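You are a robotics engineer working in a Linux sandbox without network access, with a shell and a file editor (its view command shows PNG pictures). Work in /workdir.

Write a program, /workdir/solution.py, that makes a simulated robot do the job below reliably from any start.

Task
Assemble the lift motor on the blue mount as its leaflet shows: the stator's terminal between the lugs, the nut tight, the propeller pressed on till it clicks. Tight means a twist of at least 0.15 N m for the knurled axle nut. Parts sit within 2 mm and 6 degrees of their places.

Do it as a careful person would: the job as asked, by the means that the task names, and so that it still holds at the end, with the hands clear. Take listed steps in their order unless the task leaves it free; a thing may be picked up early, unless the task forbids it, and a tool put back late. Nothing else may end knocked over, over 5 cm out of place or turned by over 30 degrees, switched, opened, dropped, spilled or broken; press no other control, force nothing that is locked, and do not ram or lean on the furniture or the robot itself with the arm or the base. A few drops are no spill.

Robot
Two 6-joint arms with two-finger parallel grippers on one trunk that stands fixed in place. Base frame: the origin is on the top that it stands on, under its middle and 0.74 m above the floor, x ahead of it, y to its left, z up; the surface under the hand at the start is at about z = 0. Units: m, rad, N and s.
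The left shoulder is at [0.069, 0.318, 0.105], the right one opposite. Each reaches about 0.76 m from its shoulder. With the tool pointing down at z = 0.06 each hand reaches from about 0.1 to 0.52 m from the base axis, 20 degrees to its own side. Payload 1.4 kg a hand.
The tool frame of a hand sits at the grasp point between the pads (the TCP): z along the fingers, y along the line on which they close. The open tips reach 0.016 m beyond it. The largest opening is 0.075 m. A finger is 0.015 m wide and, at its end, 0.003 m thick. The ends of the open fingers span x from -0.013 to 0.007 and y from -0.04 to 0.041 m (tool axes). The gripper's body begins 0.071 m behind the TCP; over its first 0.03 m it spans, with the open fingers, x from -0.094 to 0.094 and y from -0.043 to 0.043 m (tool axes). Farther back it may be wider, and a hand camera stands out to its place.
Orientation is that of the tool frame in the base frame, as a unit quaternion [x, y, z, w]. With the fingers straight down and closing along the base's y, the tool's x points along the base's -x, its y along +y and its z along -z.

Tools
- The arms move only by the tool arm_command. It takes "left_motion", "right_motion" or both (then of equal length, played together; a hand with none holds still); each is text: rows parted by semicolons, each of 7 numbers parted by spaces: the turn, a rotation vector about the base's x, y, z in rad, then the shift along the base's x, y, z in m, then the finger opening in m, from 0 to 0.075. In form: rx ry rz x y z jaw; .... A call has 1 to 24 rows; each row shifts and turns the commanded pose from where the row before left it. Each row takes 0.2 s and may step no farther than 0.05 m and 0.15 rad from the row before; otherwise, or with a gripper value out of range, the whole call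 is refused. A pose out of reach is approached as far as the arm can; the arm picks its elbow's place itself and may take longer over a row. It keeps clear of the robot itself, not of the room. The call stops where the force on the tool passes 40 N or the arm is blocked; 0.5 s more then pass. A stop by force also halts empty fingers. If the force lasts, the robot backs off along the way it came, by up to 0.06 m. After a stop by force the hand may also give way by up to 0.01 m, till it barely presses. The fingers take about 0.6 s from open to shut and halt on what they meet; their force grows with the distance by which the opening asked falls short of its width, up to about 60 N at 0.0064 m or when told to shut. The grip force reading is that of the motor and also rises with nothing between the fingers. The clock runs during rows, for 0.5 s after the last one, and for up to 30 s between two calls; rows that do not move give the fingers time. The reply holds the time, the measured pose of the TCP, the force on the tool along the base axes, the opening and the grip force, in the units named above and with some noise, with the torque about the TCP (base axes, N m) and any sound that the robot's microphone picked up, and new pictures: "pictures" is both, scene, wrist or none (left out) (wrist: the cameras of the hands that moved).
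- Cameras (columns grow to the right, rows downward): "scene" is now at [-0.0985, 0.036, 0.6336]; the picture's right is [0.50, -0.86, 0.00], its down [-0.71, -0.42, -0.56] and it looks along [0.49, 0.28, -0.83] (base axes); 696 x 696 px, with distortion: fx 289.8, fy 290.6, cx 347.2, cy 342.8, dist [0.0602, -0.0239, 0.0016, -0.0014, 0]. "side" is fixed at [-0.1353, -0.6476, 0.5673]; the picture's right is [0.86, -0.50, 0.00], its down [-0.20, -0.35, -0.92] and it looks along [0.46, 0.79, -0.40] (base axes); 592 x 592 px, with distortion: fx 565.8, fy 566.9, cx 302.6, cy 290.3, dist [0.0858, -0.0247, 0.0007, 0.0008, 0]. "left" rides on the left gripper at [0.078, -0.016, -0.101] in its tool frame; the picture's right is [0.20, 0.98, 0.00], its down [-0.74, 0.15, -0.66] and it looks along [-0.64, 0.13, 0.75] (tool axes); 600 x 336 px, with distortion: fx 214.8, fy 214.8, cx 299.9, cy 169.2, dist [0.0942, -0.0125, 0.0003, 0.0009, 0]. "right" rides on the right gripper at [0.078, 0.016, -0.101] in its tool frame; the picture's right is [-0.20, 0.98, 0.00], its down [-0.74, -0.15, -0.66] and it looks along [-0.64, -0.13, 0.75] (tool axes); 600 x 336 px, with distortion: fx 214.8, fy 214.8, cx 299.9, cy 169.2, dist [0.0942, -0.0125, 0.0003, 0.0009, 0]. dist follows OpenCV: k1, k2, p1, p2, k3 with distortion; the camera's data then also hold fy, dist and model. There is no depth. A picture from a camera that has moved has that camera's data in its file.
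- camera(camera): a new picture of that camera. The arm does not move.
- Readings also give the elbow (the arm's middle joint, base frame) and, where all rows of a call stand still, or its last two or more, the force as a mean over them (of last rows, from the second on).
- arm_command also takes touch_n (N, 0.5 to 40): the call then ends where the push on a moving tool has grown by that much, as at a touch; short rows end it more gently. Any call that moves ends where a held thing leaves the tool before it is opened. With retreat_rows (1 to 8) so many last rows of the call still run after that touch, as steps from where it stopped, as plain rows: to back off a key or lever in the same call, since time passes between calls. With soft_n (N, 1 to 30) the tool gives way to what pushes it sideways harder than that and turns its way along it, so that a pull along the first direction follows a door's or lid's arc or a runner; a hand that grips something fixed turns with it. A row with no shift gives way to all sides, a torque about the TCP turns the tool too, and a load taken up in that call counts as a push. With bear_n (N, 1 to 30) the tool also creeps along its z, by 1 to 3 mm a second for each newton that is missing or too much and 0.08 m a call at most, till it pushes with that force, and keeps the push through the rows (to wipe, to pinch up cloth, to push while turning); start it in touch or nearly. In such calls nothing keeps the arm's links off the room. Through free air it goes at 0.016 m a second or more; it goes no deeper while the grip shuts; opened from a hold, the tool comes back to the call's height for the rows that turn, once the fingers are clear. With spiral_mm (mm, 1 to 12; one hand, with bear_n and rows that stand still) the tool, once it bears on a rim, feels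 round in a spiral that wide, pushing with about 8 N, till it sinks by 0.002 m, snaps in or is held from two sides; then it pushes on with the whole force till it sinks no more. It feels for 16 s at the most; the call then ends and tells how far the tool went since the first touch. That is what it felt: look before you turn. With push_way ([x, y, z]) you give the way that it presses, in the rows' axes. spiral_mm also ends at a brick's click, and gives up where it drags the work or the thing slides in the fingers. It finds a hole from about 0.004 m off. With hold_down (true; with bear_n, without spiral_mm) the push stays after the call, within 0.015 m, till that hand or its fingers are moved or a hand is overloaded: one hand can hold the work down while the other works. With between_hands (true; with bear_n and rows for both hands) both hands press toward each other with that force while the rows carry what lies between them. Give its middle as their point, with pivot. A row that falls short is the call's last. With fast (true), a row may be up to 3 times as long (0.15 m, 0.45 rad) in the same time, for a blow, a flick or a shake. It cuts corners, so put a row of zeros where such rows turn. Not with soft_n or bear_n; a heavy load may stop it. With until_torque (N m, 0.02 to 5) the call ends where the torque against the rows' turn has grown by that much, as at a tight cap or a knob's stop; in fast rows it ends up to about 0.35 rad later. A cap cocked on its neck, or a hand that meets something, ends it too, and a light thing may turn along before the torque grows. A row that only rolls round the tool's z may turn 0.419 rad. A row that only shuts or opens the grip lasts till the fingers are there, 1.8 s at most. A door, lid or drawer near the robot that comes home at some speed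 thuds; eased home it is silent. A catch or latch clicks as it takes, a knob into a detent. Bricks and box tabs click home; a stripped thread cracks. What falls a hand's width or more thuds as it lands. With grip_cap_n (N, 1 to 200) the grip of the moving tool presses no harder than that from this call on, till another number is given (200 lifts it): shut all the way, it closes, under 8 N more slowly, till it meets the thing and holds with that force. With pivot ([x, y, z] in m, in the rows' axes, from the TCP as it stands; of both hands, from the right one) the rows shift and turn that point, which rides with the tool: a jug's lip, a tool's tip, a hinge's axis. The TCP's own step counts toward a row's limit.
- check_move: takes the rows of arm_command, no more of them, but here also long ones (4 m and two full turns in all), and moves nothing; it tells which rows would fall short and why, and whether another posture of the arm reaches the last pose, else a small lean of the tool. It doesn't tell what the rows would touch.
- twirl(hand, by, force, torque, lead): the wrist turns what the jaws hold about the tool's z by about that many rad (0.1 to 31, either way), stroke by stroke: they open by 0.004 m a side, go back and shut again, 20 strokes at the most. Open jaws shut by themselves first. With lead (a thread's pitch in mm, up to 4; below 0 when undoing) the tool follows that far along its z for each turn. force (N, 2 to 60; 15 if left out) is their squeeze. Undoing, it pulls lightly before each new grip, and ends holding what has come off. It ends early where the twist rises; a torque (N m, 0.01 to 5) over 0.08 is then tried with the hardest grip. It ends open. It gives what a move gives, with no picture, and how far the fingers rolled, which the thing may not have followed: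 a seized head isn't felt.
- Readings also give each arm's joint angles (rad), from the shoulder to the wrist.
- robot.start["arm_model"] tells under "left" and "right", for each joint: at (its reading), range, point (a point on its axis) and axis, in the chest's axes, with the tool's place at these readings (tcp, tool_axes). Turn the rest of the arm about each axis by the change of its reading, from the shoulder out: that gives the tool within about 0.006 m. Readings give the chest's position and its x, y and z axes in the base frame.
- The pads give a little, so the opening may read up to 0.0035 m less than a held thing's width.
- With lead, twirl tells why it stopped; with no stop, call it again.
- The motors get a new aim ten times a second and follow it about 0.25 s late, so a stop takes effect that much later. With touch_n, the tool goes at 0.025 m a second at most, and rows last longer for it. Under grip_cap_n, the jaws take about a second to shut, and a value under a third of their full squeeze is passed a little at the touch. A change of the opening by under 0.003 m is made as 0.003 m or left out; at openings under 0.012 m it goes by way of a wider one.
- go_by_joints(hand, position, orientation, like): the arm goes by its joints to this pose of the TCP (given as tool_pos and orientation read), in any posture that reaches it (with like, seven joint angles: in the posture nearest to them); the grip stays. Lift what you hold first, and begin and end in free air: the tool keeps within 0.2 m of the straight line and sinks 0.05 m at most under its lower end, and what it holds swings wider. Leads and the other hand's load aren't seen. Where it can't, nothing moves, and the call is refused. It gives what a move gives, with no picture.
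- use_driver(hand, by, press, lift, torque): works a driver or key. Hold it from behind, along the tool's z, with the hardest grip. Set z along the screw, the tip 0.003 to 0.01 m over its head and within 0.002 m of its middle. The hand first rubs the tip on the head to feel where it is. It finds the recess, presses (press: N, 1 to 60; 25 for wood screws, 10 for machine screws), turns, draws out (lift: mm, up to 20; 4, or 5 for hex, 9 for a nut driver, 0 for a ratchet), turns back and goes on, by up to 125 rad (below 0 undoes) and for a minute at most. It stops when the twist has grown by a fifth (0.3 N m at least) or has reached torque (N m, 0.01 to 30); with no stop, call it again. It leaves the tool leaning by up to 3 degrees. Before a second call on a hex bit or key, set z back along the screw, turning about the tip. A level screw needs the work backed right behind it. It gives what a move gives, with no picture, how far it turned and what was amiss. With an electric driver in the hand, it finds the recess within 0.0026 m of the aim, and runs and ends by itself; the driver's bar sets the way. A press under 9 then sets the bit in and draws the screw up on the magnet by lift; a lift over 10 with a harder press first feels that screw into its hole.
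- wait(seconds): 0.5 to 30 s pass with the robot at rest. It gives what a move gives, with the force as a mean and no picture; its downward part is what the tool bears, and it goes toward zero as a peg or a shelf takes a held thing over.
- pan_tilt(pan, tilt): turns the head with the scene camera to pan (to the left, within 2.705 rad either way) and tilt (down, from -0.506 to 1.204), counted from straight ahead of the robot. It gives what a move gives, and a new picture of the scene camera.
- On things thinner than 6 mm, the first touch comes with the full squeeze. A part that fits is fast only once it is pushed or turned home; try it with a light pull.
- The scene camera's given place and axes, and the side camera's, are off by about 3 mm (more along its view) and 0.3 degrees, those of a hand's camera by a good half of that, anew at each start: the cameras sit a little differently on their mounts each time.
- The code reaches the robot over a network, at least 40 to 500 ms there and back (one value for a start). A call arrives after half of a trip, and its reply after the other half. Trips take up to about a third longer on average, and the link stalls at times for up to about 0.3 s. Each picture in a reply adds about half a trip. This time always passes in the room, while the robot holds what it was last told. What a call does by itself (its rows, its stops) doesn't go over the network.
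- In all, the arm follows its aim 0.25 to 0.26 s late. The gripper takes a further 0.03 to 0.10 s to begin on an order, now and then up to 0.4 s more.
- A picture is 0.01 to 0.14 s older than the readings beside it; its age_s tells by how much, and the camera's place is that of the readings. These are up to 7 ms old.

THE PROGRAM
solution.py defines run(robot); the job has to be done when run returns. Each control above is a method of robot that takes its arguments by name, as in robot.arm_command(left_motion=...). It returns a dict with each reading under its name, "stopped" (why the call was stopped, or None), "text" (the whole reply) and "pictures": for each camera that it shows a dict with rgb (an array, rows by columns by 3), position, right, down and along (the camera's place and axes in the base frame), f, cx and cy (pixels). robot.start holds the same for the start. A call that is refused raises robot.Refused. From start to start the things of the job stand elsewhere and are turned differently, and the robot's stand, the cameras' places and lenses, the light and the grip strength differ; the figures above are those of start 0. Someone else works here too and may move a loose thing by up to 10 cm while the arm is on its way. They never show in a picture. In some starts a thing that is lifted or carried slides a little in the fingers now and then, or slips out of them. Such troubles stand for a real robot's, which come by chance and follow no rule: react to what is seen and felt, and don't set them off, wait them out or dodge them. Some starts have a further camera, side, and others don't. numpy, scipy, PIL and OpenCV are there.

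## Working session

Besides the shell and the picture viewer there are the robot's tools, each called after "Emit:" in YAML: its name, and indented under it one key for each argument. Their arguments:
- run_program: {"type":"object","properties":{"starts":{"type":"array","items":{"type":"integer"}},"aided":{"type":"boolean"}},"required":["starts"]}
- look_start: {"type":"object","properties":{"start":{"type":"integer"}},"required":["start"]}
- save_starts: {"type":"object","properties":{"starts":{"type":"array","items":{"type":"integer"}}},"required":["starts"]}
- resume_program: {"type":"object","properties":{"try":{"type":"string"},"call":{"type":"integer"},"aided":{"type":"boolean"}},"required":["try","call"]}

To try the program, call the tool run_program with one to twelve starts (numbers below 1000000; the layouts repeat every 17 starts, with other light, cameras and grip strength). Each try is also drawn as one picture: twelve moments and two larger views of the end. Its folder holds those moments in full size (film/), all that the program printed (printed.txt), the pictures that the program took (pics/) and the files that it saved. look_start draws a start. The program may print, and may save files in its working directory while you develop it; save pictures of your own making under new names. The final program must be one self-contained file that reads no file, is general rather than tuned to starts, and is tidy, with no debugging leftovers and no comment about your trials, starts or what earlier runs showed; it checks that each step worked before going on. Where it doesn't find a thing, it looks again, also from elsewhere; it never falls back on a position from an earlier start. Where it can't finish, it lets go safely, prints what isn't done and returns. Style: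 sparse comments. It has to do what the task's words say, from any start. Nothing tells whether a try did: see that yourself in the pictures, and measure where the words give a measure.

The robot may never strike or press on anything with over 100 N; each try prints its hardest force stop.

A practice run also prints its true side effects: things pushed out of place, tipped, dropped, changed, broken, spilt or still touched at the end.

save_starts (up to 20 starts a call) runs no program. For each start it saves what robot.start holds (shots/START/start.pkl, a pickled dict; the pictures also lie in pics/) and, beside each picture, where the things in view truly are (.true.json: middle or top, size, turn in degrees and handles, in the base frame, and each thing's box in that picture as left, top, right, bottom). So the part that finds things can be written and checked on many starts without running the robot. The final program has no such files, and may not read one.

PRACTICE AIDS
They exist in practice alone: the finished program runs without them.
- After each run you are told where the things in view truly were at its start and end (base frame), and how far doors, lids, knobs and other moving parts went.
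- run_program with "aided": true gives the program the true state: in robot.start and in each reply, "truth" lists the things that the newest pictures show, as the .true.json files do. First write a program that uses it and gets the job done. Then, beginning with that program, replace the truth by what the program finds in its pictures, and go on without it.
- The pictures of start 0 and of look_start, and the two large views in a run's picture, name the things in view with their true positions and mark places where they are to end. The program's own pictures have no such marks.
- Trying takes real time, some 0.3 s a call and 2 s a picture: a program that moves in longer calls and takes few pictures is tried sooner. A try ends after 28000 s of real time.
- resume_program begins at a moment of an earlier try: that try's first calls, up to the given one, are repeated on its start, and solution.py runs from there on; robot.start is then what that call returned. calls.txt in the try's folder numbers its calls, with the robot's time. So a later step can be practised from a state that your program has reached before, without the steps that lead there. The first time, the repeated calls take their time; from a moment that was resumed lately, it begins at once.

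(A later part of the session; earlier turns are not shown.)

```bash
cd /workdir/dev; cat p3_vis.py p4_cal.py p5_part.py
```

```text
def tint(view, name):
    """A colour feature of the picture, white-balanced on its grey parts."""
    if "rgb" not in view.cache:
        rgb = view.rgb.astype(np.float32)
        pixels = rgb[::4, ::4].reshape(-1, 3)
        level = pixels.mean(1)
        pale = pixels[(level > np.percentile(level, 45)) & (np.ptp(pixels, axis=1) < 0.3 * level)]
        pale = pale if len(pale) > 200 else pixels
        cast = np.median(pale / pale.mean(1, keepdims=True), axis=0)
        view.cache["rgb"] = rgb / (cast * np.percentile(pale.mean(1), 30))
    if name not in view.cache:
        r, g, b = np.moveaxis(blur(view.cache["rgb"], 0.6), 2, 0)
        level = (r + g + b) / 3
        view.cache[name] = {
            "light": lambda: level,
            "dark": lambda: -np.minimum(np.max([r, g, b], axis=0), 0.9),
            "blue": lambda: b - r,
            "red": lambda: r - (g + b) / 2,
            "yellow": lambda: (r + g) / 2 - b,
            "green": lambda: g - r,
            "brass": lambda: (g - b) / (level + 0.3),
            "any": lambda: np.log(np.dstack([r, g, b]) + 0.2) / 1.7,
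        }[name]()
    return view.cache[name]


def normals(view, points, tangents, outwards):
    uv = view.project(points)
    along = view.project(points + tangents * 1e-4) - uv
    across = np.c_[along[:, 1], -along[:, 0]] / (norm(along, axis=1)[:, None] + 1e-12)
    side = (across * (view.project(points + outwards * 1e-4) - uv)).sum(1)
    return uv, across * np.where(side < 0, -1, 1)[:, None]


def contrast(image, inner, outer):
    """How far the image falls between two places; with several layers, how much it changes."""
    fall = sample(image, inner) - sample(image, outer)
    return norm(fall, axis=-1) if image.ndim == 3 else fall


def seek_edges(image, uv, across, reach):
    """The steepest fall of the image along each normal: its place and its height."""
    steps = np.arange(-reach - 1, reach + 1.01, 0.25)
    line = uv[:, None] + steps[None, :, None] * across[:, None]
    fall = contrast(image, line[:, :-8], line[:, 8:])
    best = fall.argmax(1)
    rows, k = np.arange(len(uv)), np.clip(best, 1, fall.shape[1] - 2)
    a, b, c = fall[rows, k - 1], fall[rows, k], fall[rows, k + 1]
    offset = steps[4 + k] + 0.25 * np.clip((a - c) / np.minimum(2 * (a - 2 * b + c), -1e-9), -1, 1)
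    return uv + offset[:, None] * across, np.where(best == k, b, 0)


def refine(residuals, x, prior, spread, scale, robust=True, rounds=3):
    """Gauss-Newton. Returns the estimate, the information in the data, and the residuals."""
    weight = np.diag(1 / np.asarray(spread) ** 2)
    for _ in range(rounds):
        r = residuals(x)
        J = np.array([(residuals(x + d) - r) / 1e-5 for d in np.eye(len(x)) * 1e-5]).T
        w = 1 / (1 + (r / scale) ** 2) ** 2 / (2 * scale) ** 2 if robust else np.full(len(r), scale ** -2)
        information = J.T @ (J * w[:, None])
        x = x - np.linalg.solve(information + weight, J.T @ (r * w) + weight @ (x - prior))
    return x, information, residuals(x)


class Mount:
    """The blue mount. Heights are above the bench."""
    HALF, PLATE_NEAR, PLATE_FAR = 0.050, 0.003, 0.0054
    SCREW, SCREW_TOP = 0.040, 0.01055
    FLANGE_R, FLANGE = 0.03115, 0.0301
    TIP = 0.0702

    def __init__(self, centre, yaw):
        self.centre, self.yaw = np.array([centre[0], centre[1], 0.0]), yaw
        self.tip = self.centre + UP * self.TIP

    def outline(self, eye):
        """Points on the borders of the blue area, with the way out of it."""
        points, outwards = [], []
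        for way in flat(self.yaw + np.arange(4) * np.pi / 2):
            z = self.PLATE_NEAR if (eye - self.centre) @ way > self.HALF else self.PLATE_FAR
            for s in np.linspace(-0.04, 0.04, 27):
                points.append(way * self.HALF + np.cross(UP, way) * s + UP * z)
                outwards.append(way)
        for way in flat(self.yaw + np.radians(np.arange(-148, 149, 4))):
            points.append(way * self.FLANGE_R + UP * self.FLANGE)
            outwards.append(-way)
        return np.array(points) + self.centre, np.array(outwards)

    def screws(self):
        corners = flat(self.yaw + np.pi / 4 + np.arange(4) * np.pi / 2)
        return self.centre + corners * self.SCREW * np.sqrt(2) + UP * self.SCREW_TOP

    def align(self, view, reach):
        """Turn the view so that the plate's outline lies roughly on the blue area."""
        blue = np.clip(tint(view, "blue") / (tint(view, "light") + 0.1) / 0.6, 0, 1)
        mask = np.full(blue.shape, 0, np.float32)
        corners = self.centre + flat(self.yaw + np.pi / 4 + np.arange(4) * np.pi / 2) * self.HALF * np.sqrt(2)
        rim = np.concatenate([np.linspace(corners[i - 1], corners[i], 6) for i in range(4)]) + UP * self.PLATE_FAR
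        flange = self.centre + flat(np.arange(0, 6.28, 0.2)) * self.FLANGE_R + UP * self.FLANGE
        cv2.fillPoly(mask, [view.project(rim).round().astype(np.int32)], 1.0)
        cv2.fillPoly(mask, [view.project(flange).round().astype(np.int32)], 0.0)
        padded = cv2.copyMakeBorder(blue.astype(np.float32) - 0.3, *[reach] * 4, cv2.BORDER_CONSTANT, value=0)
        dv, du = np.unravel_index(cv2.matchTemplate(padded, mask, cv2.TM_CCORR).argmax(), (2 * reach + 1,) * 2)
        uv = view.project(self.centre)
        seen, aimed = view.rays([uv + [du - reach, dv - reach], uv])
        view.R = rot(np.cross(seen / norm(seen), aimed / norm(aimed))) @ view.R

    def track(self, view, shift, turn):
        """Correct the view's pose against the mount, from a guess good to `shift` and `turn`."""
        pivot, t0, R0 = self.tip, view.t.copy(), view.R.copy()

        def place(x):
            view.R, view.t = rot(x[3:]) @ R0, pivot + x[:3] + rot(x[3:]) @ (t0 - pivot)

        self.align(view, int(np.clip(2000 * shift + 300 * turn, 8, 60)))
        x = np.r_[0.0, 0.0, 0.0, rotvec(view.R @ R0.T)]
        x[:3] = t0 - pivot - rot(x[3:]) @ (t0 - pivot)
        blue, light = tint(view, "blue"), tint(view, "light")
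        pits = blur(light, 2.0) - blur(light, 0.5)
        grid = np.stack(np.meshgrid(*[np.arange(-2, 2.01, 0.2)] * 2), -1).reshape(-1, 2)
        for reach in (10, 6, 3, 2, 1.5):
            place(x)
            points, outwards = self.outline(view.t)
            uv, across = normals(view, points, np.cross(UP, outwards), outwards)
            found, fall = seek_edges(blue, uv, across, reach)
            beyond = found + 3 * across
            good = (view.shows(uv) & (fall > 0.16) & (sample(light, beyond) > 0.5)
                    & (np.abs(sample(blue, beyond)) < 0.2))
            heads, seen = [], []
            for screw in self.screws() if reach < 3 else []:
                near = view.project(screw) + grid
                depth = map_coordinates(pits, near.T[::-1], order=3, prefilter=False, mode="nearest")
                if view.shows(near).all() and depth.max() > 0.06 and np.abs(grid[depth.argmax()]).max() < 1.9:
                    heads.append(screw)
                    seen.append(near[depth.argmax()])

            def residuals(x):
                place(x)
                edges = ((view.project(points[good]) - found[good]) * across[good]).sum(1)
                dots = (view.project(np.reshape(heads, (-1, 3))) - np.reshape(seen, (-1, 2))).ravel()
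                return np.r_[edges, dots, dots, dots, dots]

            x, information, r = refine(residuals, x, np.zeros(6), [shift] * 3 + [turn] * 3, max(0.5, reach / 4))
        doubt = np.linalg.inv(information + np.eye(6)) + np.diag([0.0005] * 3 + [0.003] * 3) ** 2
        view.weight = np.linalg.cholesky(np.linalg.inv(doubt)).T
        view.support = int((np.abs(r[:good.sum()]) < 0.6).sum())
        view.debug = (found[good], np.reshape(seen, (-1, 2)), r)
        return view.support >= 35


def seat_camera(arm, views):
    """Where the hand camera really sits, from where it shows the open fingertips."""
    light = np.minimum(np.max([tint(view, "light") for view in views], axis=0), 1.05)
    probe = View.__new__(View)
    probe.K, probe.dist, probe.R, probe.t = views[0].K, views[0].dist, arm.lens_R, arm.lens_t
    tips = np.array([[0.006, -0.0389, 0.014], [0.006, 0.0389, 0.014]])
    seen = []
    for uv in np.round(probe.project(tips) + [0, 6]):
        patch = cv2.resize(cv2.getRectSubPix(light, (41, 41), tuple(uv)), None, fx=5, fy=5,
                           interpolation=cv2.INTER_CUBIC)
        dark, bright = np.percentile(patch[-50:], 15), np.median(patch[:50])
        labels = cv2.connectedComponents((patch < (dark + bright) / 2).astype(np.uint8))[1]
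        if bright < 1.5 * dark or not labels[-1].any():
            return False
        rows, columns = np.nonzero(labels == np.bincount(labels[-1][labels[-1] > 0]).argmax())
        seen.append(uv + (np.c_[columns, rows][:600].mean(0) - 102) / 5)

    def residuals(shift):
        probe.t = arm.lens_t + shift
        return (probe.project(tips) - seen).ravel()

    shift = least_squares(lambda x: np.r_[residuals(x) / 0.4, x / 0.003], np.zeros(3), x_scale=0.001).x
    r = residuals(shift)
    if norm(shift) > 0.009 or np.abs(r).max() > 1.5:
        return False
    arm.lens_shift = shift
    return True


class Place:
    """Where a part is: the middle of its top, its axis, and the way its terminal or blades point."""

    def __init__(self, top, axis=UP, way=None):
        self.top, self.axis, self.way = top, axis, way

    def moved(self, p, R):
        return Place(p + R @ self.top, R @ self.axis, None if self.way is None else R @ self.way)

    def within(self, p, R):
        return self.moved(-R.T @ p, R.T)


def around(axis, angles):
    """Directions square to a nearly upright axis, by their bearings."""
    return flat(angles) @ tilted(axis).T


class Shape:
    """A turned part, known by the circles on which a colour ends.

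    A circle is (colour, radius, depth below the top, +1 if the colour lies inside it or -1,
    and the arc that shows, in degrees from the side that faces the camera).
    tilt: how far it may lean where it lies. plain: its outline is too weak to tell its distance.
    """

    def __init__(self, name, radius, height, contrast, circles, tilt=0.01, plain=False):
        self.name, self.radius, self.height, self.contrast, self.circles = name, radius, height, contrast, circles
        self.tilt, self.plain = tilt, plain

    def edges(self, eye, top, axis):
        near = np.cross(np.cross(axis, eye - top), axis)
        near /= norm(near)
        for colour, radius, depth, sign, (first, last) in self.circles:
            angles = np.radians(np.linspace(first, last, max(3, int((last - first) * (radius + 0.004) * 7))))
            angles = np.r_[angles, -angles]
            ways = np.outer(np.cos(angles), near) + np.outer(np.sin(angles), np.cross(axis, near))
            yield colour, ways * radius - axis * depth, np.cross(axis, ways), ways * sign

    def align(self, view, top, axis, reach):
        """The place, across the line of sight, where the circles match best."""
        shifts = np.stack(np.meshgrid(*[np.arange(-reach, reach + 1)] * 2), -1).reshape(-1, 1, 2)
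        score, count = 0, 0
        for colour, points, tangents, outwards in self.edges(view.t, top, axis):
            uv, across = normals(view, top + points[::2], tangents[::2], outwards[::2])
            fall = contrast(tint(view, colour), uv - 1.5 * across + shifts, uv + 1.5 * across + shifts)
            score, count = score + np.arcsinh(fall / self.contrast).sum(1), count + len(uv)
        ray = view.rays(view.project(top) + shifts[score.argmax()])[0]
        return view.t + ray * ((top - view.t) @ axis) / (ray @ axis)

    def direction(self, view, top, axis, guess):
        return None

    def fit(self, view, guess, spread, tilt, reach):
        """The part's place and the share of its circles seen, from a guess good to `spread` and `tilt`."""
        top, axis = guess.top, guess.axis
        sides = np.linalg.svd(axis[None])[2][1:]
        scale = np.linalg.cholesky(spread) if np.ndim(spread) == 2 else np.diag(spread)
        x = np.r_[np.linalg.solve(scale, self.align(view, top, axis, reach) - top), 0, 0, 0]
        for reach in (3, 2, 1.5):
            turn, rows, count = rot(x[3:5] @ sides), [], 0
            for colour, points, tangents, outwards in self.edges(view.t, top + scale @ x[:3], turn @ axis):
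                uv, across = normals(view, top + scale @ x[:3] + points, tangents, outwards)
                found, fall = seek_edges(tint(view, colour), uv, across, reach)
                shown = view.shows(uv)
                rows.append(np.c_[points @ turn, found, across][shown & (fall > self.contrast / 2)])
                count += shown.sum()
            rows = np.concatenate(rows)

            def residuals(x):
                uv = view.project(top + scale @ x[:3] + rows[:, :3] @ rot(x[3:5] @ sides).T)
                return ((uv - rows[:, 3:5]) * rows[:, 5:]).sum(1) + x[5]

            x, information, r = refine(residuals, x, np.zeros(6), [1, 1, 1, tilt, tilt, 0.2], reach / 2.5)
        view.debug = (rows, r, information, x)
        top, axis = top + scale @ x[:3], rot(x[3:5] @ sides) @ axis
        angle = self.direction(view, top, axis, None if guess.way is None else bearing_of(tilted(axis).T @ guess.way))
        place = Place(top, axis, None if angle is None else around(axis, angle))
        return place, (np.abs(r) < 0.6).sum() / max(count, 12)


class Stator(Shape):
    ANGLES = np.radians(np.arange(0, 360, 2))

    def terminal(self, view, top, axis):
        """Roughly which way the terminal points, or None if it doesn't show."""
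        points = around(axis, self.ANGLES)[:, None] * np.linspace(0.031, 0.038, 4)[:, None] - axis * 0.020
        sight = view.t - top - points
        rises = np.linspace(0, 0.020, 6)[:, None, None, None]
        passes = norm(np.cross(points + sight * rises / (sight @ axis)[..., None], axis), axis=-1).min(0)
        uv = view.project(top + points)
        orange = sample(tint(view, "yellow"), uv) > 0.25 * sample(tint(view, "light"), uv) + 0.08
        share = (orange & (passes > 0.027) & view.shows(uv)).mean(1)
        window = uniform_filter1d(share, 11, mode="wrap")
        if window.max() < 0.4:
            return None
        offsets = wrap(self.ANGLES - self.ANGLES[window.argmax()])
        return self.ANGLES[window.argmax()] + np.average(offsets, weights=share * (np.abs(offsets) < 0.3))

    def direction(self, view, top, axis, guess):
        """The bearing of the tooth that carries the terminal."""
        seen = self.terminal(view, top, axis)
        guess = guess if seen is None else seen
        if guess is None:
            return None
        points = around(axis, self.ANGLES)[:, None] * np.array([[0.022], [0.0232]]) - axis * 0.0018
        copper = sample(tint(view, "red"), view.project(top + points)).mean(1)
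        copper -= uniform_filter1d(copper, 15, mode="wrap")
        facing = np.maximum(np.cos(self.ANGLES - bearing_of(view.t - top)), 0) ** 2
        return guess + wrap(np.angle((copper * facing) @ np.exp(12j * self.ANGLES)) / 12 - guess, np.pi / 6)


class Propeller(Shape):
    """Known by the dark outline of its spinner."""
    DEPTHS = np.r_[0.022 * np.linspace(0.1, 1, 30) ** 2, np.linspace(0.024, 0.034, 6)]
    RADII = 0.0186 * (1 - (1 - np.minimum(DEPTHS / 0.022, 1)) ** 2) ** 0.6
    PROFILE = np.array([RADII, DEPTHS, np.arctan(np.gradient(RADII, DEPTHS))])

    def edges(self, eye, top, axis):
        yield from super().edges(eye, top, axis)
        near = np.cross(np.cross(axis, eye - top), axis)
        radius, depth, slope = self.PROFILE
        cosine = (radius - np.tan(slope) * ((eye - top) @ axis + depth)) / norm(near)
        keep = np.tile(np.abs(cosine) < 1, 2)
        angles = np.outer([1, -1], np.arccos(np.clip(cosine, -1, 1))).ravel()[keep, None]
        radius, depth, slope = np.tile(self.PROFILE, 2)[:, keep, None]
        ways = (np.cos(angles) * near + np.sin(angles) * np.cross(axis, near)) / norm(near)
        points, outwards = ways * radius - axis * depth, ways * np.cos(slope) + axis * np.sin(slope)
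        yield "dark", points, np.cross(outwards, top + points - eye), outwards

    def direction(self, view, top, axis, guess):
        """The bearing of the blades."""
        angles = guess + np.radians(np.arange(-30, 30.1, 0.5))
        along, across = np.meshgrid(np.outer([1, -1], np.linspace(0.045, 0.125, 12)), np.linspace(-1, 1, 9))
        across = across * np.interp(np.abs(along), [0.045, 0.07, 0.13], [0.017, 0.018, 0.008])
        points = (around(axis, angles)[:, None] * along.reshape(-1, 1)
                  + around(axis, angles + np.pi / 2)[:, None] * across.reshape(-1, 1))
        uv = view.project(top - axis * 0.028 + points)
        shown = view.shows(uv)
        dark = (shown * sample(tint(view, "dark"), uv)).sum(1) - 0.9 * 10
        dark /= shown.sum(1) + 10
        if np.ptp(dark) < 0.1:
            return guess
        return np.average(angles, weights=np.maximum(dark - dark.max() + 0.2 * np.ptp(dark), 0))


WHOLE = (5, 175)
BEARING = Shape("bearing", 0.011, 0.007, 0.12, [("red", 0.00928, 0, 1, WHOLE), ("red", 0.00583, 0.00018, -1, WHOLE)])
SPACER = Shape("spacer", 0.007, 0.010, 0.10, [("brass", 0.00665, 0, 1, (95, 175)), ("brass", 0.0064, 0.01, 1, (5, 80)),
                                              ("brass", 0.00645, 0.005, 1, (84, 90))], plain=True)
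STATOR = Stator("stator", 0.025, 0.022, 0.12, [("green", 0.02014, 0.0009, 1, WHOLE), ("light", 0.0174, 0, -1, WHOLE)])
BELL = Shape("bell", 0.029, 0.028, 0.12, [("red", 0.02926, 0.005, 1, (100, 175)), ("red", 0.02914, 0.0089, 1, (5, 75)),
                                          ("red", 0.0089, 0, -1, WHOLE)], tilt=0.12)
NUT = Shape("nut", 0.013, 0.019, 0.16, [("any", 0.00385, 0, -1, WHOLE), ("any", 0.0124, 0, 1, WHOLE),
                                        ("any", 0.0124, 0.0135, 1, (5, 70))], plain=True)
PROPELLER = Propeller("propeller", 0.019, 0.040, 0.14, [("dark", 0.0187, 0.040, 1, (5, 75))])
```

```bash
cd /workdir/dev; cat p6_spot.py p7_plan.py dbg.py rv.py lib.py summ.py e13.py
```

```text
CELL = 0.002
BENCH = np.stack(np.meshgrid(np.arange(-0.04, 0.66, CELL), np.arange(-0.52, 0.76, CELL), indexing="ij"), -1)
# For each part: the height at which it is sought, radii in mm, and the features' levels at those radii.
LOOKS = {
    "bearing": (0.024, [0, 7, 10, 14], {"red": [0.15, 0.35, 0.2, 0], "yellow": [0, 0.02, 0.02, 0]}),
    "spacer": (0.024, [0, 7, 11], {"red": [0.1, 0.07, 0], "yellow": [0.25, 0.2, 0]}),
    "stator": (0.028, [0, 15, 19, 23, 30], {"red": [-0.06, -0.14, 0, 0.17, 0], "yellow": [0.03, 0.14, 0.17, 0.16, 0]}),
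    "bell": (0.023, [0, 8, 23, 34], {"red": [0.65, 0.95, 0.95, 0], "yellow": [-0.06, -0.11, -0.11, 0]}),
    "nut": (0.026, [0, 2, 4, 7, 12], {"pit": [0.8, 0.62, 0.15, -0.15, 0], "red": [0] * 5, "yellow": [0] * 5}),
}


def overhead(view, height):
    """Colour features on a level plane, as if seen from above. Bare bench and board read zero."""
    if height not in view.cache:
        uv = view.project(np.dstack([BENCH, np.full(BENCH.shape[:2], height)]))
        shown = view.shows(uv).astype(np.float32)
        tint(view, "light")
        r, g, b = np.moveaxis(cv2.remap(view.cache["rgb"], uv.astype(np.float32), None, cv2.INTER_LINEAR), 2, 0)
        level = (r + g + b) / 3
        coarse = np.clip(np.where(shown, level, 1) * 100, 0, 255).astype(np.uint8)[::2, ::2]
        ground = cv2.resize(cv2.medianBlur(coarse, 25), level.shape[::-1]) / np.float32(100) + 0.1
        logs = np.log(level + 0.15)
        features = {"red": (r - g) / (level + 0.2), "yellow": (g - b) / (level + 0.2),
                    "dark": np.clip(1.6 - 2 * (level + 0.1) / ground, 0, 0.7), "pit": blur(logs, 2) - logs,
                    "hole": cv2.erode(logs, np.uint8(np.abs(np.hypot(*patch(0.01)) - 0.0075) < 0.001)) - logs}
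        view.cache[height] = {name: image * shown for name, image in features.items()}
    return view.cache[height]


def match(features, template, window, floor=0.15):
    """How much each place looks like the template, from 0 to 1."""
    def spread(image, kernel):
        return cv2.filter2D(image, -1, kernel.astype(np.float32), borderType=cv2.BORDER_CONSTANT)

    power = sum((image ** 2).sum() for image in template.values())
    product = sum(spread(features[name], image) for name, image in template.items())
    energy = np.maximum(spread(sum(features[name] ** 2 for name in template), window), 0)
    return product / np.sqrt((energy + floor * power) * power)


def patch(radius):
    """Forward and leftward distances on a square of cells."""
    n = int(radius / CELL)
    return np.mgrid[-n:n + 1, -n:n + 1] * CELL


def peaks(score, least, count=4):
    rows, columns = np.nonzero((score > least) & (score == cv2.dilate(score, np.ones((13, 13)))))
    return sorted(zip(score[rows, columns], rows, columns), reverse=True)[:count]


def spot_round(view, shape, allowed):
    radii = np.hypot(*patch(shape.radius + 0.014))
    height, marks, levels = LOOKS[shape.name]
    template = {name: np.interp(radii * 1000, marks, level) for name, level in levels.items()}
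    score = match(overhead(view, height), template, radii < shape.radius + 0.014) * allowed
    if shape is NUT:
        score *= np.clip(0.5 + cv2.dilate(overhead(view, height)["hole"], np.ones((3, 3))), 0, 1)
    return [(s, Place(np.r_[BENCH[i, j], height])) for s, i, j in peaks(score, 0.4)]


def spot_propeller(view, allowed):
    dark = {"dark": cv2.resize(overhead(view, 0.012)["dark"], None, fx=0.5, fy=0.5, interpolation=cv2.INTER_AREA)}
    x, y = patch(0.08) * 2
    angles, scores = np.radians(np.arange(0, 180, 5)), []
    for angle in angles:
        along, across = np.abs(x * np.cos(angle) + y * np.sin(angle)), np.abs(y * np.cos(angle) - x * np.sin(angle))
        width = np.interp(along, [0, 0.012, 0.022, 0.05, 0.08, 0.14], [0.02, 0.018, 0.009, 0.016, 0.014, 0.004])
        body = 0.6 * np.clip((width - across) / 0.006 + 0.5, 0, 1) * (along < 0.14)
        scores.append(match(dark, {"dark": body}, (across < 0.036) & (along < 0.16)))
    score = np.max(scores, 0) * allowed[::2, ::2]
    best = angles[np.argmax(scores, 0)]
    return [(s, Place(np.r_[BENCH[2 * i, 2 * j] + CELL / 2, 0.04], UP, flat(best[i, j])))
            for s, i, j in peaks(score, 0.4)]


def spot(view, shape, allowed):
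    """Places that look like the part, best first, each with its score."""
    found = spot_propeller(view, allowed) if shape is PROPELLER else spot_round(view, shape, allowed)
    if shape in (BEARING, SPACER):
        # The stator's windings and terminal have their colours.
        stators = [place.top for score, place in spot_round(view, STATOR, allowed) if score > 0.6]
        found = [(score - 0.15 * any(norm(place.top - top) < 0.048 for top in stators), place)
                 for score, place in found]
    return sorted(found, key=lambda pair: -pair[0])


def spot_mount(view, allowed):
    """The best match of the blue plate, as (score, mount)."""
    features = overhead(view, 0.005)
    blue = {"blue": np.clip(-features["red"] - features["yellow"], 0, 0.8) * (features["red"] < 0)}
    x, y = patch(0.09)
    best = (0, None)
    for yaw in np.radians(np.arange(-44, 46, 2)):
        reach = np.maximum(np.abs(x * np.cos(yaw) + y * np.sin(yaw)), np.abs(y * np.cos(yaw) - x * np.sin(yaw)))
        plate = np.clip((Mount.HALF - reach) / CELL + 0.5, 0, 1) * (np.hypot(x, y) > 0.04)
        score = match(blue, {"blue": 0.8 * plate}, (reach < 0.065) & (np.hypot(x, y) > 0.04)) * allowed
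        if score.max() > best[0]:
            best = (score.max(), Mount(BENCH.reshape(-1, 2)[score.argmax()], yaw))
    return best


class Step:
    """How a part is fitted. Heights are those of its foot above the bench.

    score, share: how well it has to match when sought and when seen close up.
    depth: how far below its top the fingertips go.
    entry: where it meets what guides it. release: where it is let go. seat: where it ends.
    """

    def __init__(self, shape, score, share, depth, entry, release, seat):
        self.shape, self.score, self.share, self.depth = shape, score, share, depth
        self.entry, self.release, self.seat = entry, release, seat
        self.top = seat + shape.height
        self.opening = min(2 * shape.radius + 0.024, OPEN)

    def grasp(self, place, R):
        """The TCP for holding the part with the tool's axes R."""
        depth = self.depth
        if place.top[2] - self.shape.height < 0.013:
            depth = min(depth, self.shape.height - 0.001)
        return place.top - place.axis * (depth - 0.004) - R @ [0.001, 0, 0.012]


STEPS = [
    Step(BEARING, 0.82, 0.55, 0.008, Mount.TIP, 0.045, 0.035),
    Step(SPACER, 0.78, 0.55, 0.008, Mount.TIP, 0.047, 0.042),
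    Step(BEARING, 0.82, 0.55, 0.008, Mount.TIP, 0.054, 0.052),
    Step(STATOR, 0.60, 0.40, 0.013, 0.0365, 0.030, 0.030),
    Step(BELL, 0.82, 0.55, 0.017, 0.058, 0.036, 0.0365),
    Step(NUT, 0.58, 0.35, 0.009, Mount.TIP, 0.0668, 0.060),
    Step(PROPELLER, 0.72, 0.35, 0.034, 0.079, 0.061, 0.059),
]
PITCHES = (0.03, 0.15, 0.25, 0.35, 0.47)
ROLLS = np.linspace(-1.8, 1.8, 19)


def footprint(shape, place):
    """A part as upright cylinders: x, y, radius, height."""
    cylinders = [[*place.top[:2], shape.radius, place.top[2] + 0.004]]
    if shape is PROPELLER:
        for along in np.arange(-0.125, 0.13, 0.025):
            cylinders.append([*(place.top + place.way * along)[:2], 0.016, place.top[2] - 0.02])
    return cylinders


class Planner:
    """Chooses how the hand is turned, so that it reaches and stays clear of things."""

    def __init__(self, arm, mount, done, obstacles, chance):
        self.arm, self.mount, self.chance = arm, mount, chance
        self.obstacles = np.array([[*arm.base[:2], 0.06, 0.3], [0, 0, 0.045, 0.7]] + obstacles)
        x, y, _ = mount.centre
        self.motor = np.array([[x, y, 0.004, Mount.TIP], [x, y, Mount.FLANGE_R, 0.033],
                               [*(mount.centre - flat(mount.yaw) * 0.034)[:2], 0.012, 0.037]]
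                              + [[*screw[:2], 0.005, screw[2]] for screw in mount.screws()]
                              + [[x, y, step.shape.radius, step.top] for step in done])

    def cost(self, p, R, gap, rise):
        roll = wrap(heading_of(R) - self.arm.outward(p))
        if abs(roll) > 1.9:
            return np.inf
        margin = flat(self.arm.outward(p)) * 0.006
        q = self.arm.solve(p + margin + UP * rise, R)
        if q is None or self.arm.solve(p - margin, R, q) is None:
            return np.inf
        points = p + hand_points(gap) @ R.T
        on_motor = norm((p - self.mount.centre)[:2]) < 0.012
        cylinders = self.obstacles if on_motor else np.r_[self.obstacles, self.motor]
        beside = norm(points[:, None, :2] - cylinders[:, :2], axis=2) - cylinders[:, 2]
        room = np.maximum(beside, points[:, 2:] - cylinders[:, 3]).min(0)
        # The leaflet stands behind the work.
        overhang = max(points[:, 0].max() - max(p[0], self.mount.centre[0] + 0.07) - 0.05, 0)
        return 3 * (np.maximum(1 - room / 0.012, 0) ** 2).sum() + 20 * overhang + 0.3 * roll ** 2 + self.chance()

    def vantage(self, point, height, rolls):
        """A pose from which the camera looks down at a point."""
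        options = []
        for pitch in PITCHES + (0.6,):
            for heading in self.arm.outward(point) + rolls:
                p, R = np.r_[point[:2], height] - flat(heading) * 0.03, attitude(heading, pitch)
                options.append((2 * pitch + self.cost(p, R, OPEN, 0), p, R))
        cost, p, R = min(options, key=lambda option: option[0])
        return (p, R) if cost < np.inf else None

    def transfer(self, step, found):
        """The tool's axes for taking the part and its heading over the axle, or None."""
        seated = Place(self.mount.centre + UP * (step.entry + step.shape.height))

        @functools.cache
        def take(heading, pitch):
            R = tilted(found.axis) @ attitude(heading, pitch)
            return self.cost(step.grasp(found, R), R, step.opening, step.depth + 0.012)

        @functools.cache
        def put(heading, pitch):
            R = attitude(heading, pitch)
            return self.cost(step.grasp(seated, R), R, step.opening, 0.012)

        lugs = self.mount.yaw + np.pi
        if step.shape is STATOR:
            pairs = [(bearing_of(found.way) + turn, lugs + turn) for turn in np.arange(12) * np.pi / 6]
        elif step.shape is PROPELLER:
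            pairs = [(bearing_of(found.way) + turn + one, lugs + turn + other)
                     for turn in (-0.5, 0.5) for one in (0, np.pi) for other in (0, np.pi)]
        else:
            pairs = [(self.arm.outward(found.top) + one, self.arm.outward(seated.top) + other)
                     for one in ROLLS for other in ROLLS]
        cost, pitch, first, second = min((4 * pitch + take(first, pitch) + put(second, pitch), pitch, first, second)
                                         for pitch in PITCHES for first, second in pairs)
        note("plan", self.arm.side, cost, pitch, wrap(first - self.arm.outward(found.top)), wrap(second - self.arm.outward(seated.top)))
        return (tilted(found.axis) @ attitude(first, pitch), second) if cost < np.inf else None


import pickle
np.set_printoptions(precision=4, suppress=True, linewidth=170)
LOG, TAG, JOB = [], [''], []
class Spy:
    def __init__(s, robot): s.r = robot; s.start = robot.start; s.Refused = robot.Refused
    def __getattr__(s, name):
        f = getattr(s.r, name)
        def call(**kw):
            import sys
            fr = fr0 = sys._getframe(1); names = []
            while fr is not None and len(names) < 9: names.append(fr.f_code.co_name); fr = fr.f_back
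            r = f(**kw)
            cmd = fr0.f_locals.get('commands') if name == 'arm_command' else None
            j = JOB[0] if JOB else None
            e = dict(call=name, kw=kw, r=r, tag=(STEPS[min(len(j.done), 6)].shape.name + ':' + '<'.join(n for n in names if n not in ('look', 'send', 'follow', 'move', 'run', 'assemble', 'fit'))) if j else TAG[0])
            if cmd is not None: e['cmd'] = np.array(cmd); e['side'] = fr0.f_locals['self'].side; e['goal'] = fr0.f_back.f_locals.get('last')
            if name == 'camera':
                e['cam'] = kw['camera']
                for a in j.arms if j else []:
                    if a.side == kw['camera']: e['cal'] = (a.errors.copy(), a.lens_shift.copy())
            if j and j.mount: e['mount'] = (j.mount.centre, j.mount.yaw)
            if j: e['held'] = j.held and (j.held.top.copy(), j.held.axis.copy()); e['done'] = len(j.done)
            if j:
                pl = lambda p: p and (p.top.copy(), p.axis.copy(), p.way)
                e['state'] = dict(arms=[dict(errors=a.errors.copy(), sightings=list(a.sightings), bias=a.bias.copy(), friction=a.friction.copy(), lens_readings=list(a.lens_readings[-15:]), lens_shift=a.lens_shift.copy(), middle=a.middle) for a in j.arms], arm=j.arm.side, pegs=list(j.pegs), held=pl(j.held), last_seen=pl(j.last_seen), heading=j.heading, felt=j.felt, taken=j.taken and (pl(j.taken[0]), j.taken[1]))
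            LOG.append(e)
            x = [l for l in r['text'].split('\n') if not l.startswith(('left_', 'right_', 'clock', 'chest', 'head', 'left joints', 'right joints', 'stops so', 'taken', 'fingers rolled', 'strokes'))]
            if x: OUT.append('   ! %d %s %s' % (len(LOG), name, x))
            return r
        return call
OUT = []
def dump(robot):
    pickle.dump([dict(call='start', r=robot.start)] + LOG, open('log.pkl', 'wb')); open('notes.txt', 'w').write('\n'.join(OUT) + '\n')
    print('calls', len(LOG), 'clock', [e['r']['clock'] for e in LOG if 'clock' in e['r']][-1:], [l[:90] for l in OUT if 'MISHAP' in l or '!' in l and 'snap' not in l and 'torque grew' not in l][:12])
def truth(r, name): return [t for t in r.get('truth', []) if name in t['name'] and 'leaf' not in t['name']]
def true(shape, place):
    T = truth([e for e in LOG if 'cam' in e][-1]['r'], {'bearing': 'ball', 'bell': 'rotor bell'}.get(shape.name, shape.name))
    if not T: return ''
    t = min(T, key=lambda t: norm(np.array(t['centre']) - place.top))
    return 'T(%d %d z%d-%d t%s y%s)' % (*[round(v * 1000) for v in t['centre'][:2] + t['foot_top_z']], t['tilt'], t['yaw'])
def note(*a):
    def f(v):
        if isinstance(v, np.ndarray): return '[' + ' '.join('%.1f' % x for x in v * 1000) + ']'
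        if isinstance(v, (float, np.floating)): return '%.3f' % v
        return str(v)
    OUT.append('%d ' % len(LOG) + ' '.join(f(v) for v in a))


def revive(robot, run, call):
    L = pickle.load(open(f'/workdir/runs/{run}/log.pkl', 'rb'))
    now = robot.start; robot.start = L[0]['r']
    job = Job(robot); JOB[:] = [job]; e = L[min(call + 1, len(L) - 1)]; st = e['state']
    pl = lambda p: p and Place(*p)
    for arm, a in zip(job.arms, st['arms']):
        last = [x for x in L[:call + 1] if 'left_joint angles' in x['r']][-1]['r']
        arm.read(now if 'left_joint angles' in now else last); arm.command = arm.q; arm.jaw = OPEN
        for k, v in a.items(): setattr(arm, k, v)
        for x in L[:call + 1]:
            if x.get('side') == arm.side:
                if not x['r']['stopped']: arm.command = x['cmd'][-1]
                arm.jaw = float(x['kw'][arm.side + '_motion'].split()[-1])
    job.mount = Mount(*e['mount']); job.done = STEPS[:e['done']]
    job.arm = job.left if st['arm'] == 'left' else job.right
    job.pegs, job.held, job.last_seen, job.heading = st['pegs'], pl(st['held']), pl(st['last_seen']), st['heading']
    job.felt = st.get('felt', False)
    job.taken = st['taken'] and (pl(st['taken'][0]), st['taken'][1])
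    return job
import pickle,sys,time
exec(''.join(open('/workdir/dev/'+f).read() for f in sorted(__import__('os').listdir('/workdir/dev')) if f.startswith('p') and f[1].isdigit()))
from mont import sheet,crop
np.set_printoptions(precision=3, suppress=True, linewidth=190)
def load(run): return pickle.load(open(f'/workdir/runs/{run}/log.pkl','rb'))
class Fake:
    def __init__(s,start): s.start=start
def views(L,tags=None,cams=('left','right')):
    arms={s:Arm(Fake(L[0]['r']),s) for s in ('left','right')}; out=[]
    for i,e in enumerate(L):
        if 'left_joint angles' in e['r']:
            for a in arms.values(): a.read(e['r'])
        if e.get('cam') in cams and (tags is None or any(e['tag'].startswith(t) for t in tags)):
            v=View(e['r']['pictures'][e['cam']]); v.side=e['cam']; v.tag=e['tag']; v.i=i; v.e=e
            if v.side in arms:
                A=arms[v.side]; tR=v.R@A.lens_R.T; v.q=A.chain.solve(v.t-tR@A.lens_t,tR,A.q); v.gap=A.gap; v.A=A; cal=e.get('cal')
            if v.side in arms:
                if cal: A.errors,A.lens_shift=cal
                A.mask(v)
            out.append(v)
    return arms,out
def draw(v,pts,c=None,s=(90,90),k=2,cols=((255,255,0),(255,0,255),(0,255,0),(255,128,0))):
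    c=np.array((300,120) if c is None else c,float); I=np.ascontiguousarray(crop(v.rgb,c,s,k))
    for P,col in zip(pts,cols):
        for u in np.reshape(P,(-1,2)):
            w=(c-u+np.array(s))*k-0.5
            if np.abs(w).max()<5000: cv2.circle(I,(int(w[0]*16),int(w[1]*16)),10,col,-1,cv2.LINE_AA,4)
    return I
import sys,re,glob
for pat in sys.argv[1:]:
  for d in sorted(glob.glob(f'/workdir/runs/{pat}*')):
    try: lines=open(d+'/notes.txt').read().split('\n')
    except FileNotFoundError: continue
    out=[];cur=None
    for l in lines:
        w=l.split()
        if len(w)<2: continue
        if w[1]=='==': cur=dict(name=w[2][:4]+('' if w[3]=='0' else '#'+w[3]),at=int(w[0]),insp=0,miss=0,foot=0,enter=0,stroke=0,plan='',mis='',ax=''); out.append(cur)
        if cur is None: continue
        k={'inspect':'insp'}.get(w[1],w[1])
        if k in ('insp','miss','foot','enter','stroke'): cur[k]+=1
        if k=='plan': cur['plan']+=w[2][0]+w[4][1:4]
        if k=='MISHAP': cur['mis']=' !'+' '.join(w[2:9])
    print(d.split('/')[-1],' | '.join('%s@%d %s i%d m%d f%d e%d%s%s'%(c['name'],c['at'],c['plan'],c['insp'],c['miss'],c['foot'],c['enter'],' s%d'%c['stroke'] if c['stroke'] else '',c['mis']) for c in out))
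def run(robot):
    robot = Spy(robot); job = Job(robot); JOB[:] = [job]; rnd = np.random.default_rng(int(robot.start['left_tool_pos'][0] * 1e5)); res = []
    try:
        job.find_mount()
        for arm in job.by_reach(job.mount.centre): job.use(arm)
        for k, step in enumerate(STEPS):
            job.done = STEPS[:k]; job.last_seen = None; name = {'bearing': 'ball', 'bell': 'rotor bell', 'spacer': 'brass', 'nut': 'axle nut', 'propeller': 'spinner'}.get(step.shape.name, step.shape.name)
            for attempt in range(3 if k in (3, 4, 6) else 2):
                note('==', step.shape.name, attempt)
                try:
                    found = None
                    if job.last_seen: found = job.inspect(job.last_seen)
                    else:
                        for n, guess in enumerate(job.guesses()):
                            found = job.inspect(guess)
                            if found or n > 1: break
                    if not found: break
                    job.take(found); job.lift(); arm = job.arm; p, R = arm.pose()
                    job.move(arm, np.r_[p[:2], rnd.uniform(0.07, 0.115)], R, step=0.015)
                    job.last_seen, job.held = job.held.moved(*arm.pose()), None
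                    arm.grip(arm.gap + 0.005)
                except Mishap as m:
                    note('MISHAP', m); job.held = None; job.recover()
                    if 'slipped' not in str(m): break
                arm = job.arm; arm.jaw = OPEN
                job.park(arm); job.scene()
                T = truth(LOG[-1]['r'], name)
                if not T: res.append((step.shape.name[:4], 'lost')); break
                t = min(T, key=lambda t: norm((np.array(t['centre']) - job.last_seen.top)[:2])); c = np.array(t['centre'])
                res.append((step.shape.name[:4], int(t['tilt']), int(1000 * norm((c - job.last_seen.top)[:2]))))
                note('DROP', len(LOG), step.shape.name, t['tilt'], c, job.last_seen.top)
                job.last_seen = Place(c + np.r_[rnd.normal(0, 0.005, 2), 0.005])
                if t['tilt'] > 20 and not (k < 3 and t['tilt'] > 160):
                    arm = job.by_reach(c)[0]; pose = job.planner(arm, job.last_seen).vantage(job.last_seen.top, 0.10, ROLLS[::2])
                    if pose is None: break
                    def fallen_views():
                        job.use(arm); job.travel(arm, *pose); view = arm.look()
                        for roll in (0.8, -0.8):
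                            q = np.r_[view.q[:5], np.clip(view.q[5] + roll, -1.9, 1.9)]
                            arm.follow(np.linspace(arm.q, q, 13)[1:], rest=2); arm.look()
                    with suppress(Mishap): fallen_views()
                    break
    finally:
        dump(robot); print(res)
```

```bash
cd /workdir; ls runs | tail -30; cat /tmp/mh.py; for d in runs/024_*; do echo == $d; grep -n -B9 "get round" $d/notes.txt | cut -c1-150 | grep -v measure | head -30; done
```

```text
017_start5
017_start7
018_start4
019_start20
019_start23
019_start26
019_start27
019_start29
019_start30
020_start23
021_start17
021_start19
021_start21
021_start22
021_start25
021_start28
021_start30
021_start31
021_start32
021_start33
022_start19
023_start19
024_start34
024_start35
024_start36
024_start37
024_start39
024_start43
024_start47
024_start50
import sys,glob,re
pat,key=sys.argv[1:3]
for d in sorted(glob.glob(f'/workdir/runs/{pat}*')):
    L=open(d+'/notes.txt').read().split('\n')
    for i,l in enumerate(L):
        if 'MISHAP' in l and key in l:
            j=max(k for k in range(i) if ' == ' in L[k]); seg=L[j:i]
            ms=[x for x in seg if ' measure ' in x]
            print(d.split('/')[-1],L[j],'|',[x.split(' ',2)[2] for x in seg if ' plan ' in x][-1:],'|',ms[-1].split(' ',2)[2] if ms else '')
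            print('    ',' '.join(x.split('miss ')[1] for x in seg if ' miss ' in x))
== runs/024_start34
21-45  miss [8.0 2.8 -0.5]
23-47  miss [6.4 1.4 -1.8]
25-49  miss [5.6 1.3 -1.8]
27-51  miss [5.4 1.3 -1.7]
29-53  miss [4.8 1.1 -1.4]
30:54 MISHAP the fingers don't get round it
--
51-84  miss [1.3 3.8 -2.2]
53-86  miss [1.5 3.7 -2.1]
55-88  miss [1.6 3.6 -2.1]
57-90  miss [1.7 3.5 -1.9]
59-92  miss [1.8 3.4 -2.1]
60:93 MISHAP the fingers don't get round it
--
71-109  miss [2.0 -2.4 -12.2]
73-111  miss [2.0 -2.3 -12.0]
75-113  miss [2.0 -2.3 -12.0]
77-115  miss [2.0 -2.5 -12.0]
79-117  miss [2.1 -2.7 -12.2]
80:118 MISHAP the fingers don't get round it
== runs/024_start35
46-80  miss [1.2 3.5 -1.3]
48-82  miss [1.2 3.3 -1.1]
50-84  miss [1.2 3.4 -1.2]
52-86  miss [1.3 3.4 -1.2]
54-88  miss [1.2 3.2 -1.0]
55:89 MISHAP the fingers don't get round it
--
66-102  miss [3.6 0.4 -2.4]
68-104  miss [3.9 0.3 -2.6]
70-106  miss [4.1 0.1 -2.7]
72-108  miss [3.8 0.1 -2.4]
74-110  miss [4.0 0.1 -2.4]
75:111 MISHAP the fingers don't get round it
== runs/024_start36
== runs/024_start37
== runs/024_start39
23-38  miss [2.9 -3.3 -2.4]
25-40  miss [2.5 -3.1 -1.7]
27-42  miss [2.6 -3.2 -1.8]
29-44  miss [2.6 -3.2 -1.9]
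31-46  miss [2.4 -3.1 -1.6]
32:47 MISHAP the fingers don't get round it
== runs/024_start43
== runs/024_start47
39-73  miss [-1.8 1.3 -19.7]
41-75  miss [-1.9 1.4 -19.6]
43-77  miss [-1.9 1.4 -19.6]
45-79  miss [-1.9 1.5 -19.6]
47-81  miss [-1.8 1.5 -19.7]
48:82 MISHAP the fingers don't get round it
== runs/024_start50
```

```bash
cd /workdir; python /tmp/mh.py 024 "get round"; python /tmp/mh.py 021 "get round"; sed -n 1,82p runs/024_start34/notes.txt | cut -c1-170
```

```text
024_start34 34 == spacer 0 | ['left 0.120 0.030 0.000 0.000'] | 0.846 [221.9 129.8 26.9] [0.6 0.0] None T(218 126 z18-28 t0 y98.0)
     [2.6 0.3 1.3] [8.7 2.8 -3.7] [8.0 2.8 -0.5] [6.4 1.4 -1.8] [5.6 1.3 -1.8] [5.4 1.3 -1.7] [4.8 1.1 -1.4]
024_start34 75 == bearing 1 | ['left 0.821 0.030 0.600 0.000'] | 0.981 [248.6 163.4 14.2] [0.8 0.5] None T(247 159 z8-15 t180 y-6.0)
     [2.2 -0.4 -5.1] [0.8 3.8 -2.5] [1.3 3.8 -2.2] [1.5 3.7 -2.1] [1.6 3.6 -2.1] [1.7 3.5 -1.9] [1.8 3.4 -2.1]
024_start34 95 == stator 0 | ['left 1.082 0.030 -1.154 1.373'] | 0.925 [295.4 130.6 30.5] [2.4 9.1] [978.9 -204.4 -0.5] T(301 125 z8-30 t0 y78.0)
     [1.0 -1.0 3.1] [2.0 -2.3 -12.1] [2.0 -2.4 -12.2] [2.0 -2.3 -12.0] [2.0 -2.3 -12.0] [2.0 -2.5 -12.0] [2.1 -2.7 -12.2]
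024_start35 70 == spacer 1 | ['right 1.196 0.250 0.800 0.000'] | 1.000 [182.1 -177.9 10.2] [-0.2 0.4] None T(188 -172 z8-18 t0 y64.0)
     [7.1 -4.7 -12.6] [-0.5 2.0 -1.4] [1.2 3.4 -1.1] [1.2 3.5 -1.3] [1.2 3.3 -1.1] [1.2 3.4 -1.2] [1.3 3.4 -1.2] [1.2 3.2 -1.0]
024_start35 91 == bearing 0 | ['right 1.309 0.250 -1.000 0.000'] | 1.000 [190.3 -122.6 7.3] [-0.4 5.0] None T(194 -114 z8-15 t0 y144.0)
     [3.2 0.1 -8.3] [1.7 -1.9 0.4] [4.1 0.4 -2.9] [3.6 0.4 -2.4] [3.9 0.3 -2.6] [4.1 0.1 -2.7] [3.8 0.1 -2.4] [4.0 0.1 -2.4]
024_start39 29 == bearing 1 | ['left 0.159 0.030 0.200 0.000'] | 1.000 [196.6 139.3 16.5] [2.5 2.9] None T(200 136 z8-15 t180 y-26.0)
     [1.8 -1.6 -1.3] [2.8 -3.1 -2.2] [2.9 -3.3 -2.4] [2.5 -3.1 -1.7] [2.6 -3.2 -1.8] [2.6 -3.2 -1.9] [2.4 -3.1 -1.6]
024_start47 61 == bearing 0 | ['right 0.120 0.030 0.000 0.000'] | 1.000 [233.5 -142.6 10.4] [1.7 1.6] None T(236 -142 z8-15 t180 y14.0)
     [2.8 5.1 -4.8] [-0.1 1.9 -1.9] [-1.7 1.4 -19.9] [-1.8 1.3 -19.7] [-1.9 1.4 -19.6] [-1.9 1.4 -19.6] [-1.9 1.5 -19.6] [-1.8 1.5 -19.7]
021_start28 143 == bell 0 | ['left 0.120 0.030 0.000 0.000'] | 0.938 [192.6 93.2 34.6] [-118.3 -189.7] None T(185 87 z-3-44 t14 y-152.0)
     [-0.6 3.2 6.4] [-0.7 1.7 0.3] [1.2 -3.1 -4.5] [1.0 -2.8 -4.4] [1.1 -2.6 -4.3] [1.2 -2.4 -4.1] [1.3 -2.2 -4.2] [1.2 -2.0 -4.2]
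021_start28 164 == bell 1 | ['left 0.348 0.030 0.000 0.600'] | 0.865 [192.7 94.4 34.4] [-117.1 -190.0] None T(185 87 z-3-44 t14 y-152.0)
     [-0.5 0.5 5.4] [1.1 2.3 -4.2] [1.1 2.4 -4.4] [0.9 2.5 -4.2] [1.0 2.4 -4.6] [0.9 2.4 -4.8] [1.0 2.3 -5.5]
1 mount 0.813 [320.0 352.0 0.0] 0.000
10 cal left [159, 146, 145, 131] [4.5 -17.2 7.3 22.4 -8.3 11.7 0.5 0.9 7.9 10.0 4.4 0.0] [-1.8 1.1 -0.5]
10 == bearing 0
13 inspect 0.801 1.000 [272.2 190.4 22.4] None T(270 188 z18-25 t0 y98.0)
13 plan left 0.132 0.030 -0.200 0.000
16 measure 1.000 [272.1 190.7 23.7] [0.1 0.3] None T(270 188 z18-25 t0 y98.0)
16  miss [1.5 -0.5 0.9]
18 measure 1.000 [271.7 191.5 24.7] [0.3 0.3] None T(270 188 z18-25 t0 y98.0)
18  miss [0.3 0.6 1.9]
19 grip 0.020
20  held 0.978 [0.8 0.5 6.0] [-26.6 0.7] 0.978 [0.8 0.5 6.0] 
27 DROP 27 bearing 90 [242.0 138.0 19.0] [272.7 188.3 90.7]
34 == spacer 0
38 inspect 0.809 0.885 [219.8 128.8 26.4] None T(218 126 z18-28 t0 y98.0)
38 plan left 0.120 0.030 0.000 0.000
41 measure 0.962 [220.4 128.7 26.7] [0.4 0.3] None T(218 126 z18-28 t0 y98.0)
41  miss [2.6 0.3 1.3]
43 measure 1.000 [222.0 130.1 25.6] [0.4 0.3] None T(218 126 z18-28 t0 y98.0)
43  miss [8.7 2.8 -3.7]
45 measure 0.962 [221.4 130.4 27.2] [0.4 0.2] None T(218 126 z18-28 t0 y98.0)
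45  miss [8.0 2.8 -0.5]
47 measure 1.000 [221.7 129.9 27.1] [0.6 0.3] None T(218 126 z18-28 t0 y98.0)
47  miss [6.4 1.4 -1.8]
49 measure 0.923 [222.0 129.7 26.6] [0.6 0.2] None T(218 126 z18-28 t0 y98.0)
49  miss [5.6 1.3 -1.8]
51 measure 1.000 [221.9 129.5 26.6] [0.7 0.2] None T(218 126 z18-28 t0 y98.0)
51  miss [5.4 1.3 -1.7]
53 measure 0.846 [221.9 129.8 26.9] [0.6 0.0] None T(218 126 z18-28 t0 y98.0)
53  miss [4.8 1.1 -1.4]
54 MISHAP the fingers don't get round it
56 == bearing 0
59 inspect 0.796 1.000 [212.9 183.8 22.8] None T(211 180 z18-25 t0 y98.0)
59 plan left 0.120 0.030 0.000 0.000
62 measure 1.000 [212.4 183.4 24.2] [0.1 0.1] None T(211 180 z18-25 t0 y98.0)
62  miss [-3.2 -0.2 2.9]
64 measure 1.000 [212.5 183.9 23.8] [-0.0 0.4] None T(211 180 z18-25 t0 y98.0)
64  miss [-1.0 -0.5 0.5]
66 measure 1.000 [213.0 183.8 24.3] [0.5 0.7] None T(211 180 z18-25 t0 y98.0)
66  miss [-0.7 -0.8 1.2]
67 grip 0.020
68  held 0.957 [0.8 0.5 6.8] [-34.8 7.4] 0.957 [0.8 0.5 6.7] 
75 DROP 75 bearing 180 [247.0 159.0 12.0] [216.7 181.3 67.3]
75 == bearing 1
77 inspect 0.800 0.923 [245.8 162.3 18.9] None T(247 159 z8-15 t180 y-6.0)
77 plan left 0.821 0.030 0.600 0.000
80 measure 1.000 [248.3 161.7 14.2] [0.6 -0.3] None T(247 159 z8-15 t180 y-6.0)
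80  miss [2.2 -0.4 -5.1]
82 measure 1.000 [248.4 162.4 14.2] [0.8 -0.2] None T(247 159 z8-15 t180 y-6.0)
82  miss [0.8 3.8 -2.5]
84 measure 1.000 [248.1 163.4 14.4] [0.8 0.3] None T(247 159 z8-15 t180 y-6.0)
84  miss [1.3 3.8 -2.2]
86 measure 1.000 [248.3 163.2 14.3] [0.8 0.3] None T(247 159 z8-15 t180 y-6.0)
86  miss [1.5 3.7 -2.1]
88 measure 1.000 [248.5 163.3 14.1] [0.9 0.4] None T(247 159 z8-15 t180 y-6.0)
88  miss [1.6 3.6 -2.1]
90 measure 1.000 [248.7 163.2 14.2] [0.8 0.4] None T(247 159 z8-15 t180 y-6.0)
90  miss [1.7 3.5 -1.9]
92 measure 0.981 [248.6 163.4 14.2] [0.8 0.5] None T(247 159 z8-15 t180 y-6.0)
92  miss [1.8 3.4 -2.1]
93 MISHAP the fingers don't get round it
95 == stator 0
98 inspect 0.748 0.868 [293.6 129.0 30.5] None T(301 125 z8-30 t0 y78.0)
100 inspect 0.745 0.972 [293.7 129.0 31.0] None T(301 125 z8-30 t0 y78.0)
102 inspect 0.714 0.830 [293.9 129.3 30.9] [977.2 -212.2 0.3] T(301 125 z8-30 t0 y78.0)
102 plan left 1.082 0.030 -1.154 1.373
105 measure 0.981 [294.3 129.7 31.7] [1.0 1.9] [979.0 -203.8 -0.6] T(301 125 z8-30 t0 y78.0)
105  miss [1.0 -1.0 3.1]
107 measure 0.896 [295.3 130.6 30.9] [1.1 3.5] [979.1 -203.2 -0.3] T(301 125 z8-30 t0 y78.0)
107  miss [2.0 -2.3 -12.1]
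109 measure 0.962 [295.5 130.7 30.7] [1.0 5.0] [979.1 -203.3 0.0] T(301 125 z8-30 t0 y78.0)
109  miss [2.0 -2.4 -12.2]
111 measure 0.943 [295.3 130.9 30.9] [1.0 6.1] [979.1 -203.4 0.3] T(301 125 z8-30 t0 y78.0)
111  miss [2.0 -2.3 -12.0]
113 measure 0.934 [295.4 130.9 30.8] [0.9 7.1] [979.1 -203.3 0.5] T(301 125 z8-30 t0 y78.0)
113  miss [2.0 -2.3 -12.0]
115 measure 0.943 [295.5 130.8 30.8] [1.7 8.2] [979.0 -203.6 0.0] T(301 125 z8-30 t0 y78.0)
115  miss [2.0 -2.5 -12.0]
117 measure 0.925 [295.4 130.6 30.5] [2.4 9.1] [978.9 -204.4 -0.5] T(301 125 z8-30 t0 y78.0)
117  miss [2.1 -2.7 -12.2]
118 MISHAP the fingers don't get round it
120 == bell 0
130 inspect 0.901 0.990 [191.6 404.4 23.6] None T(188 401 z0-28 t0 y139.0)
```

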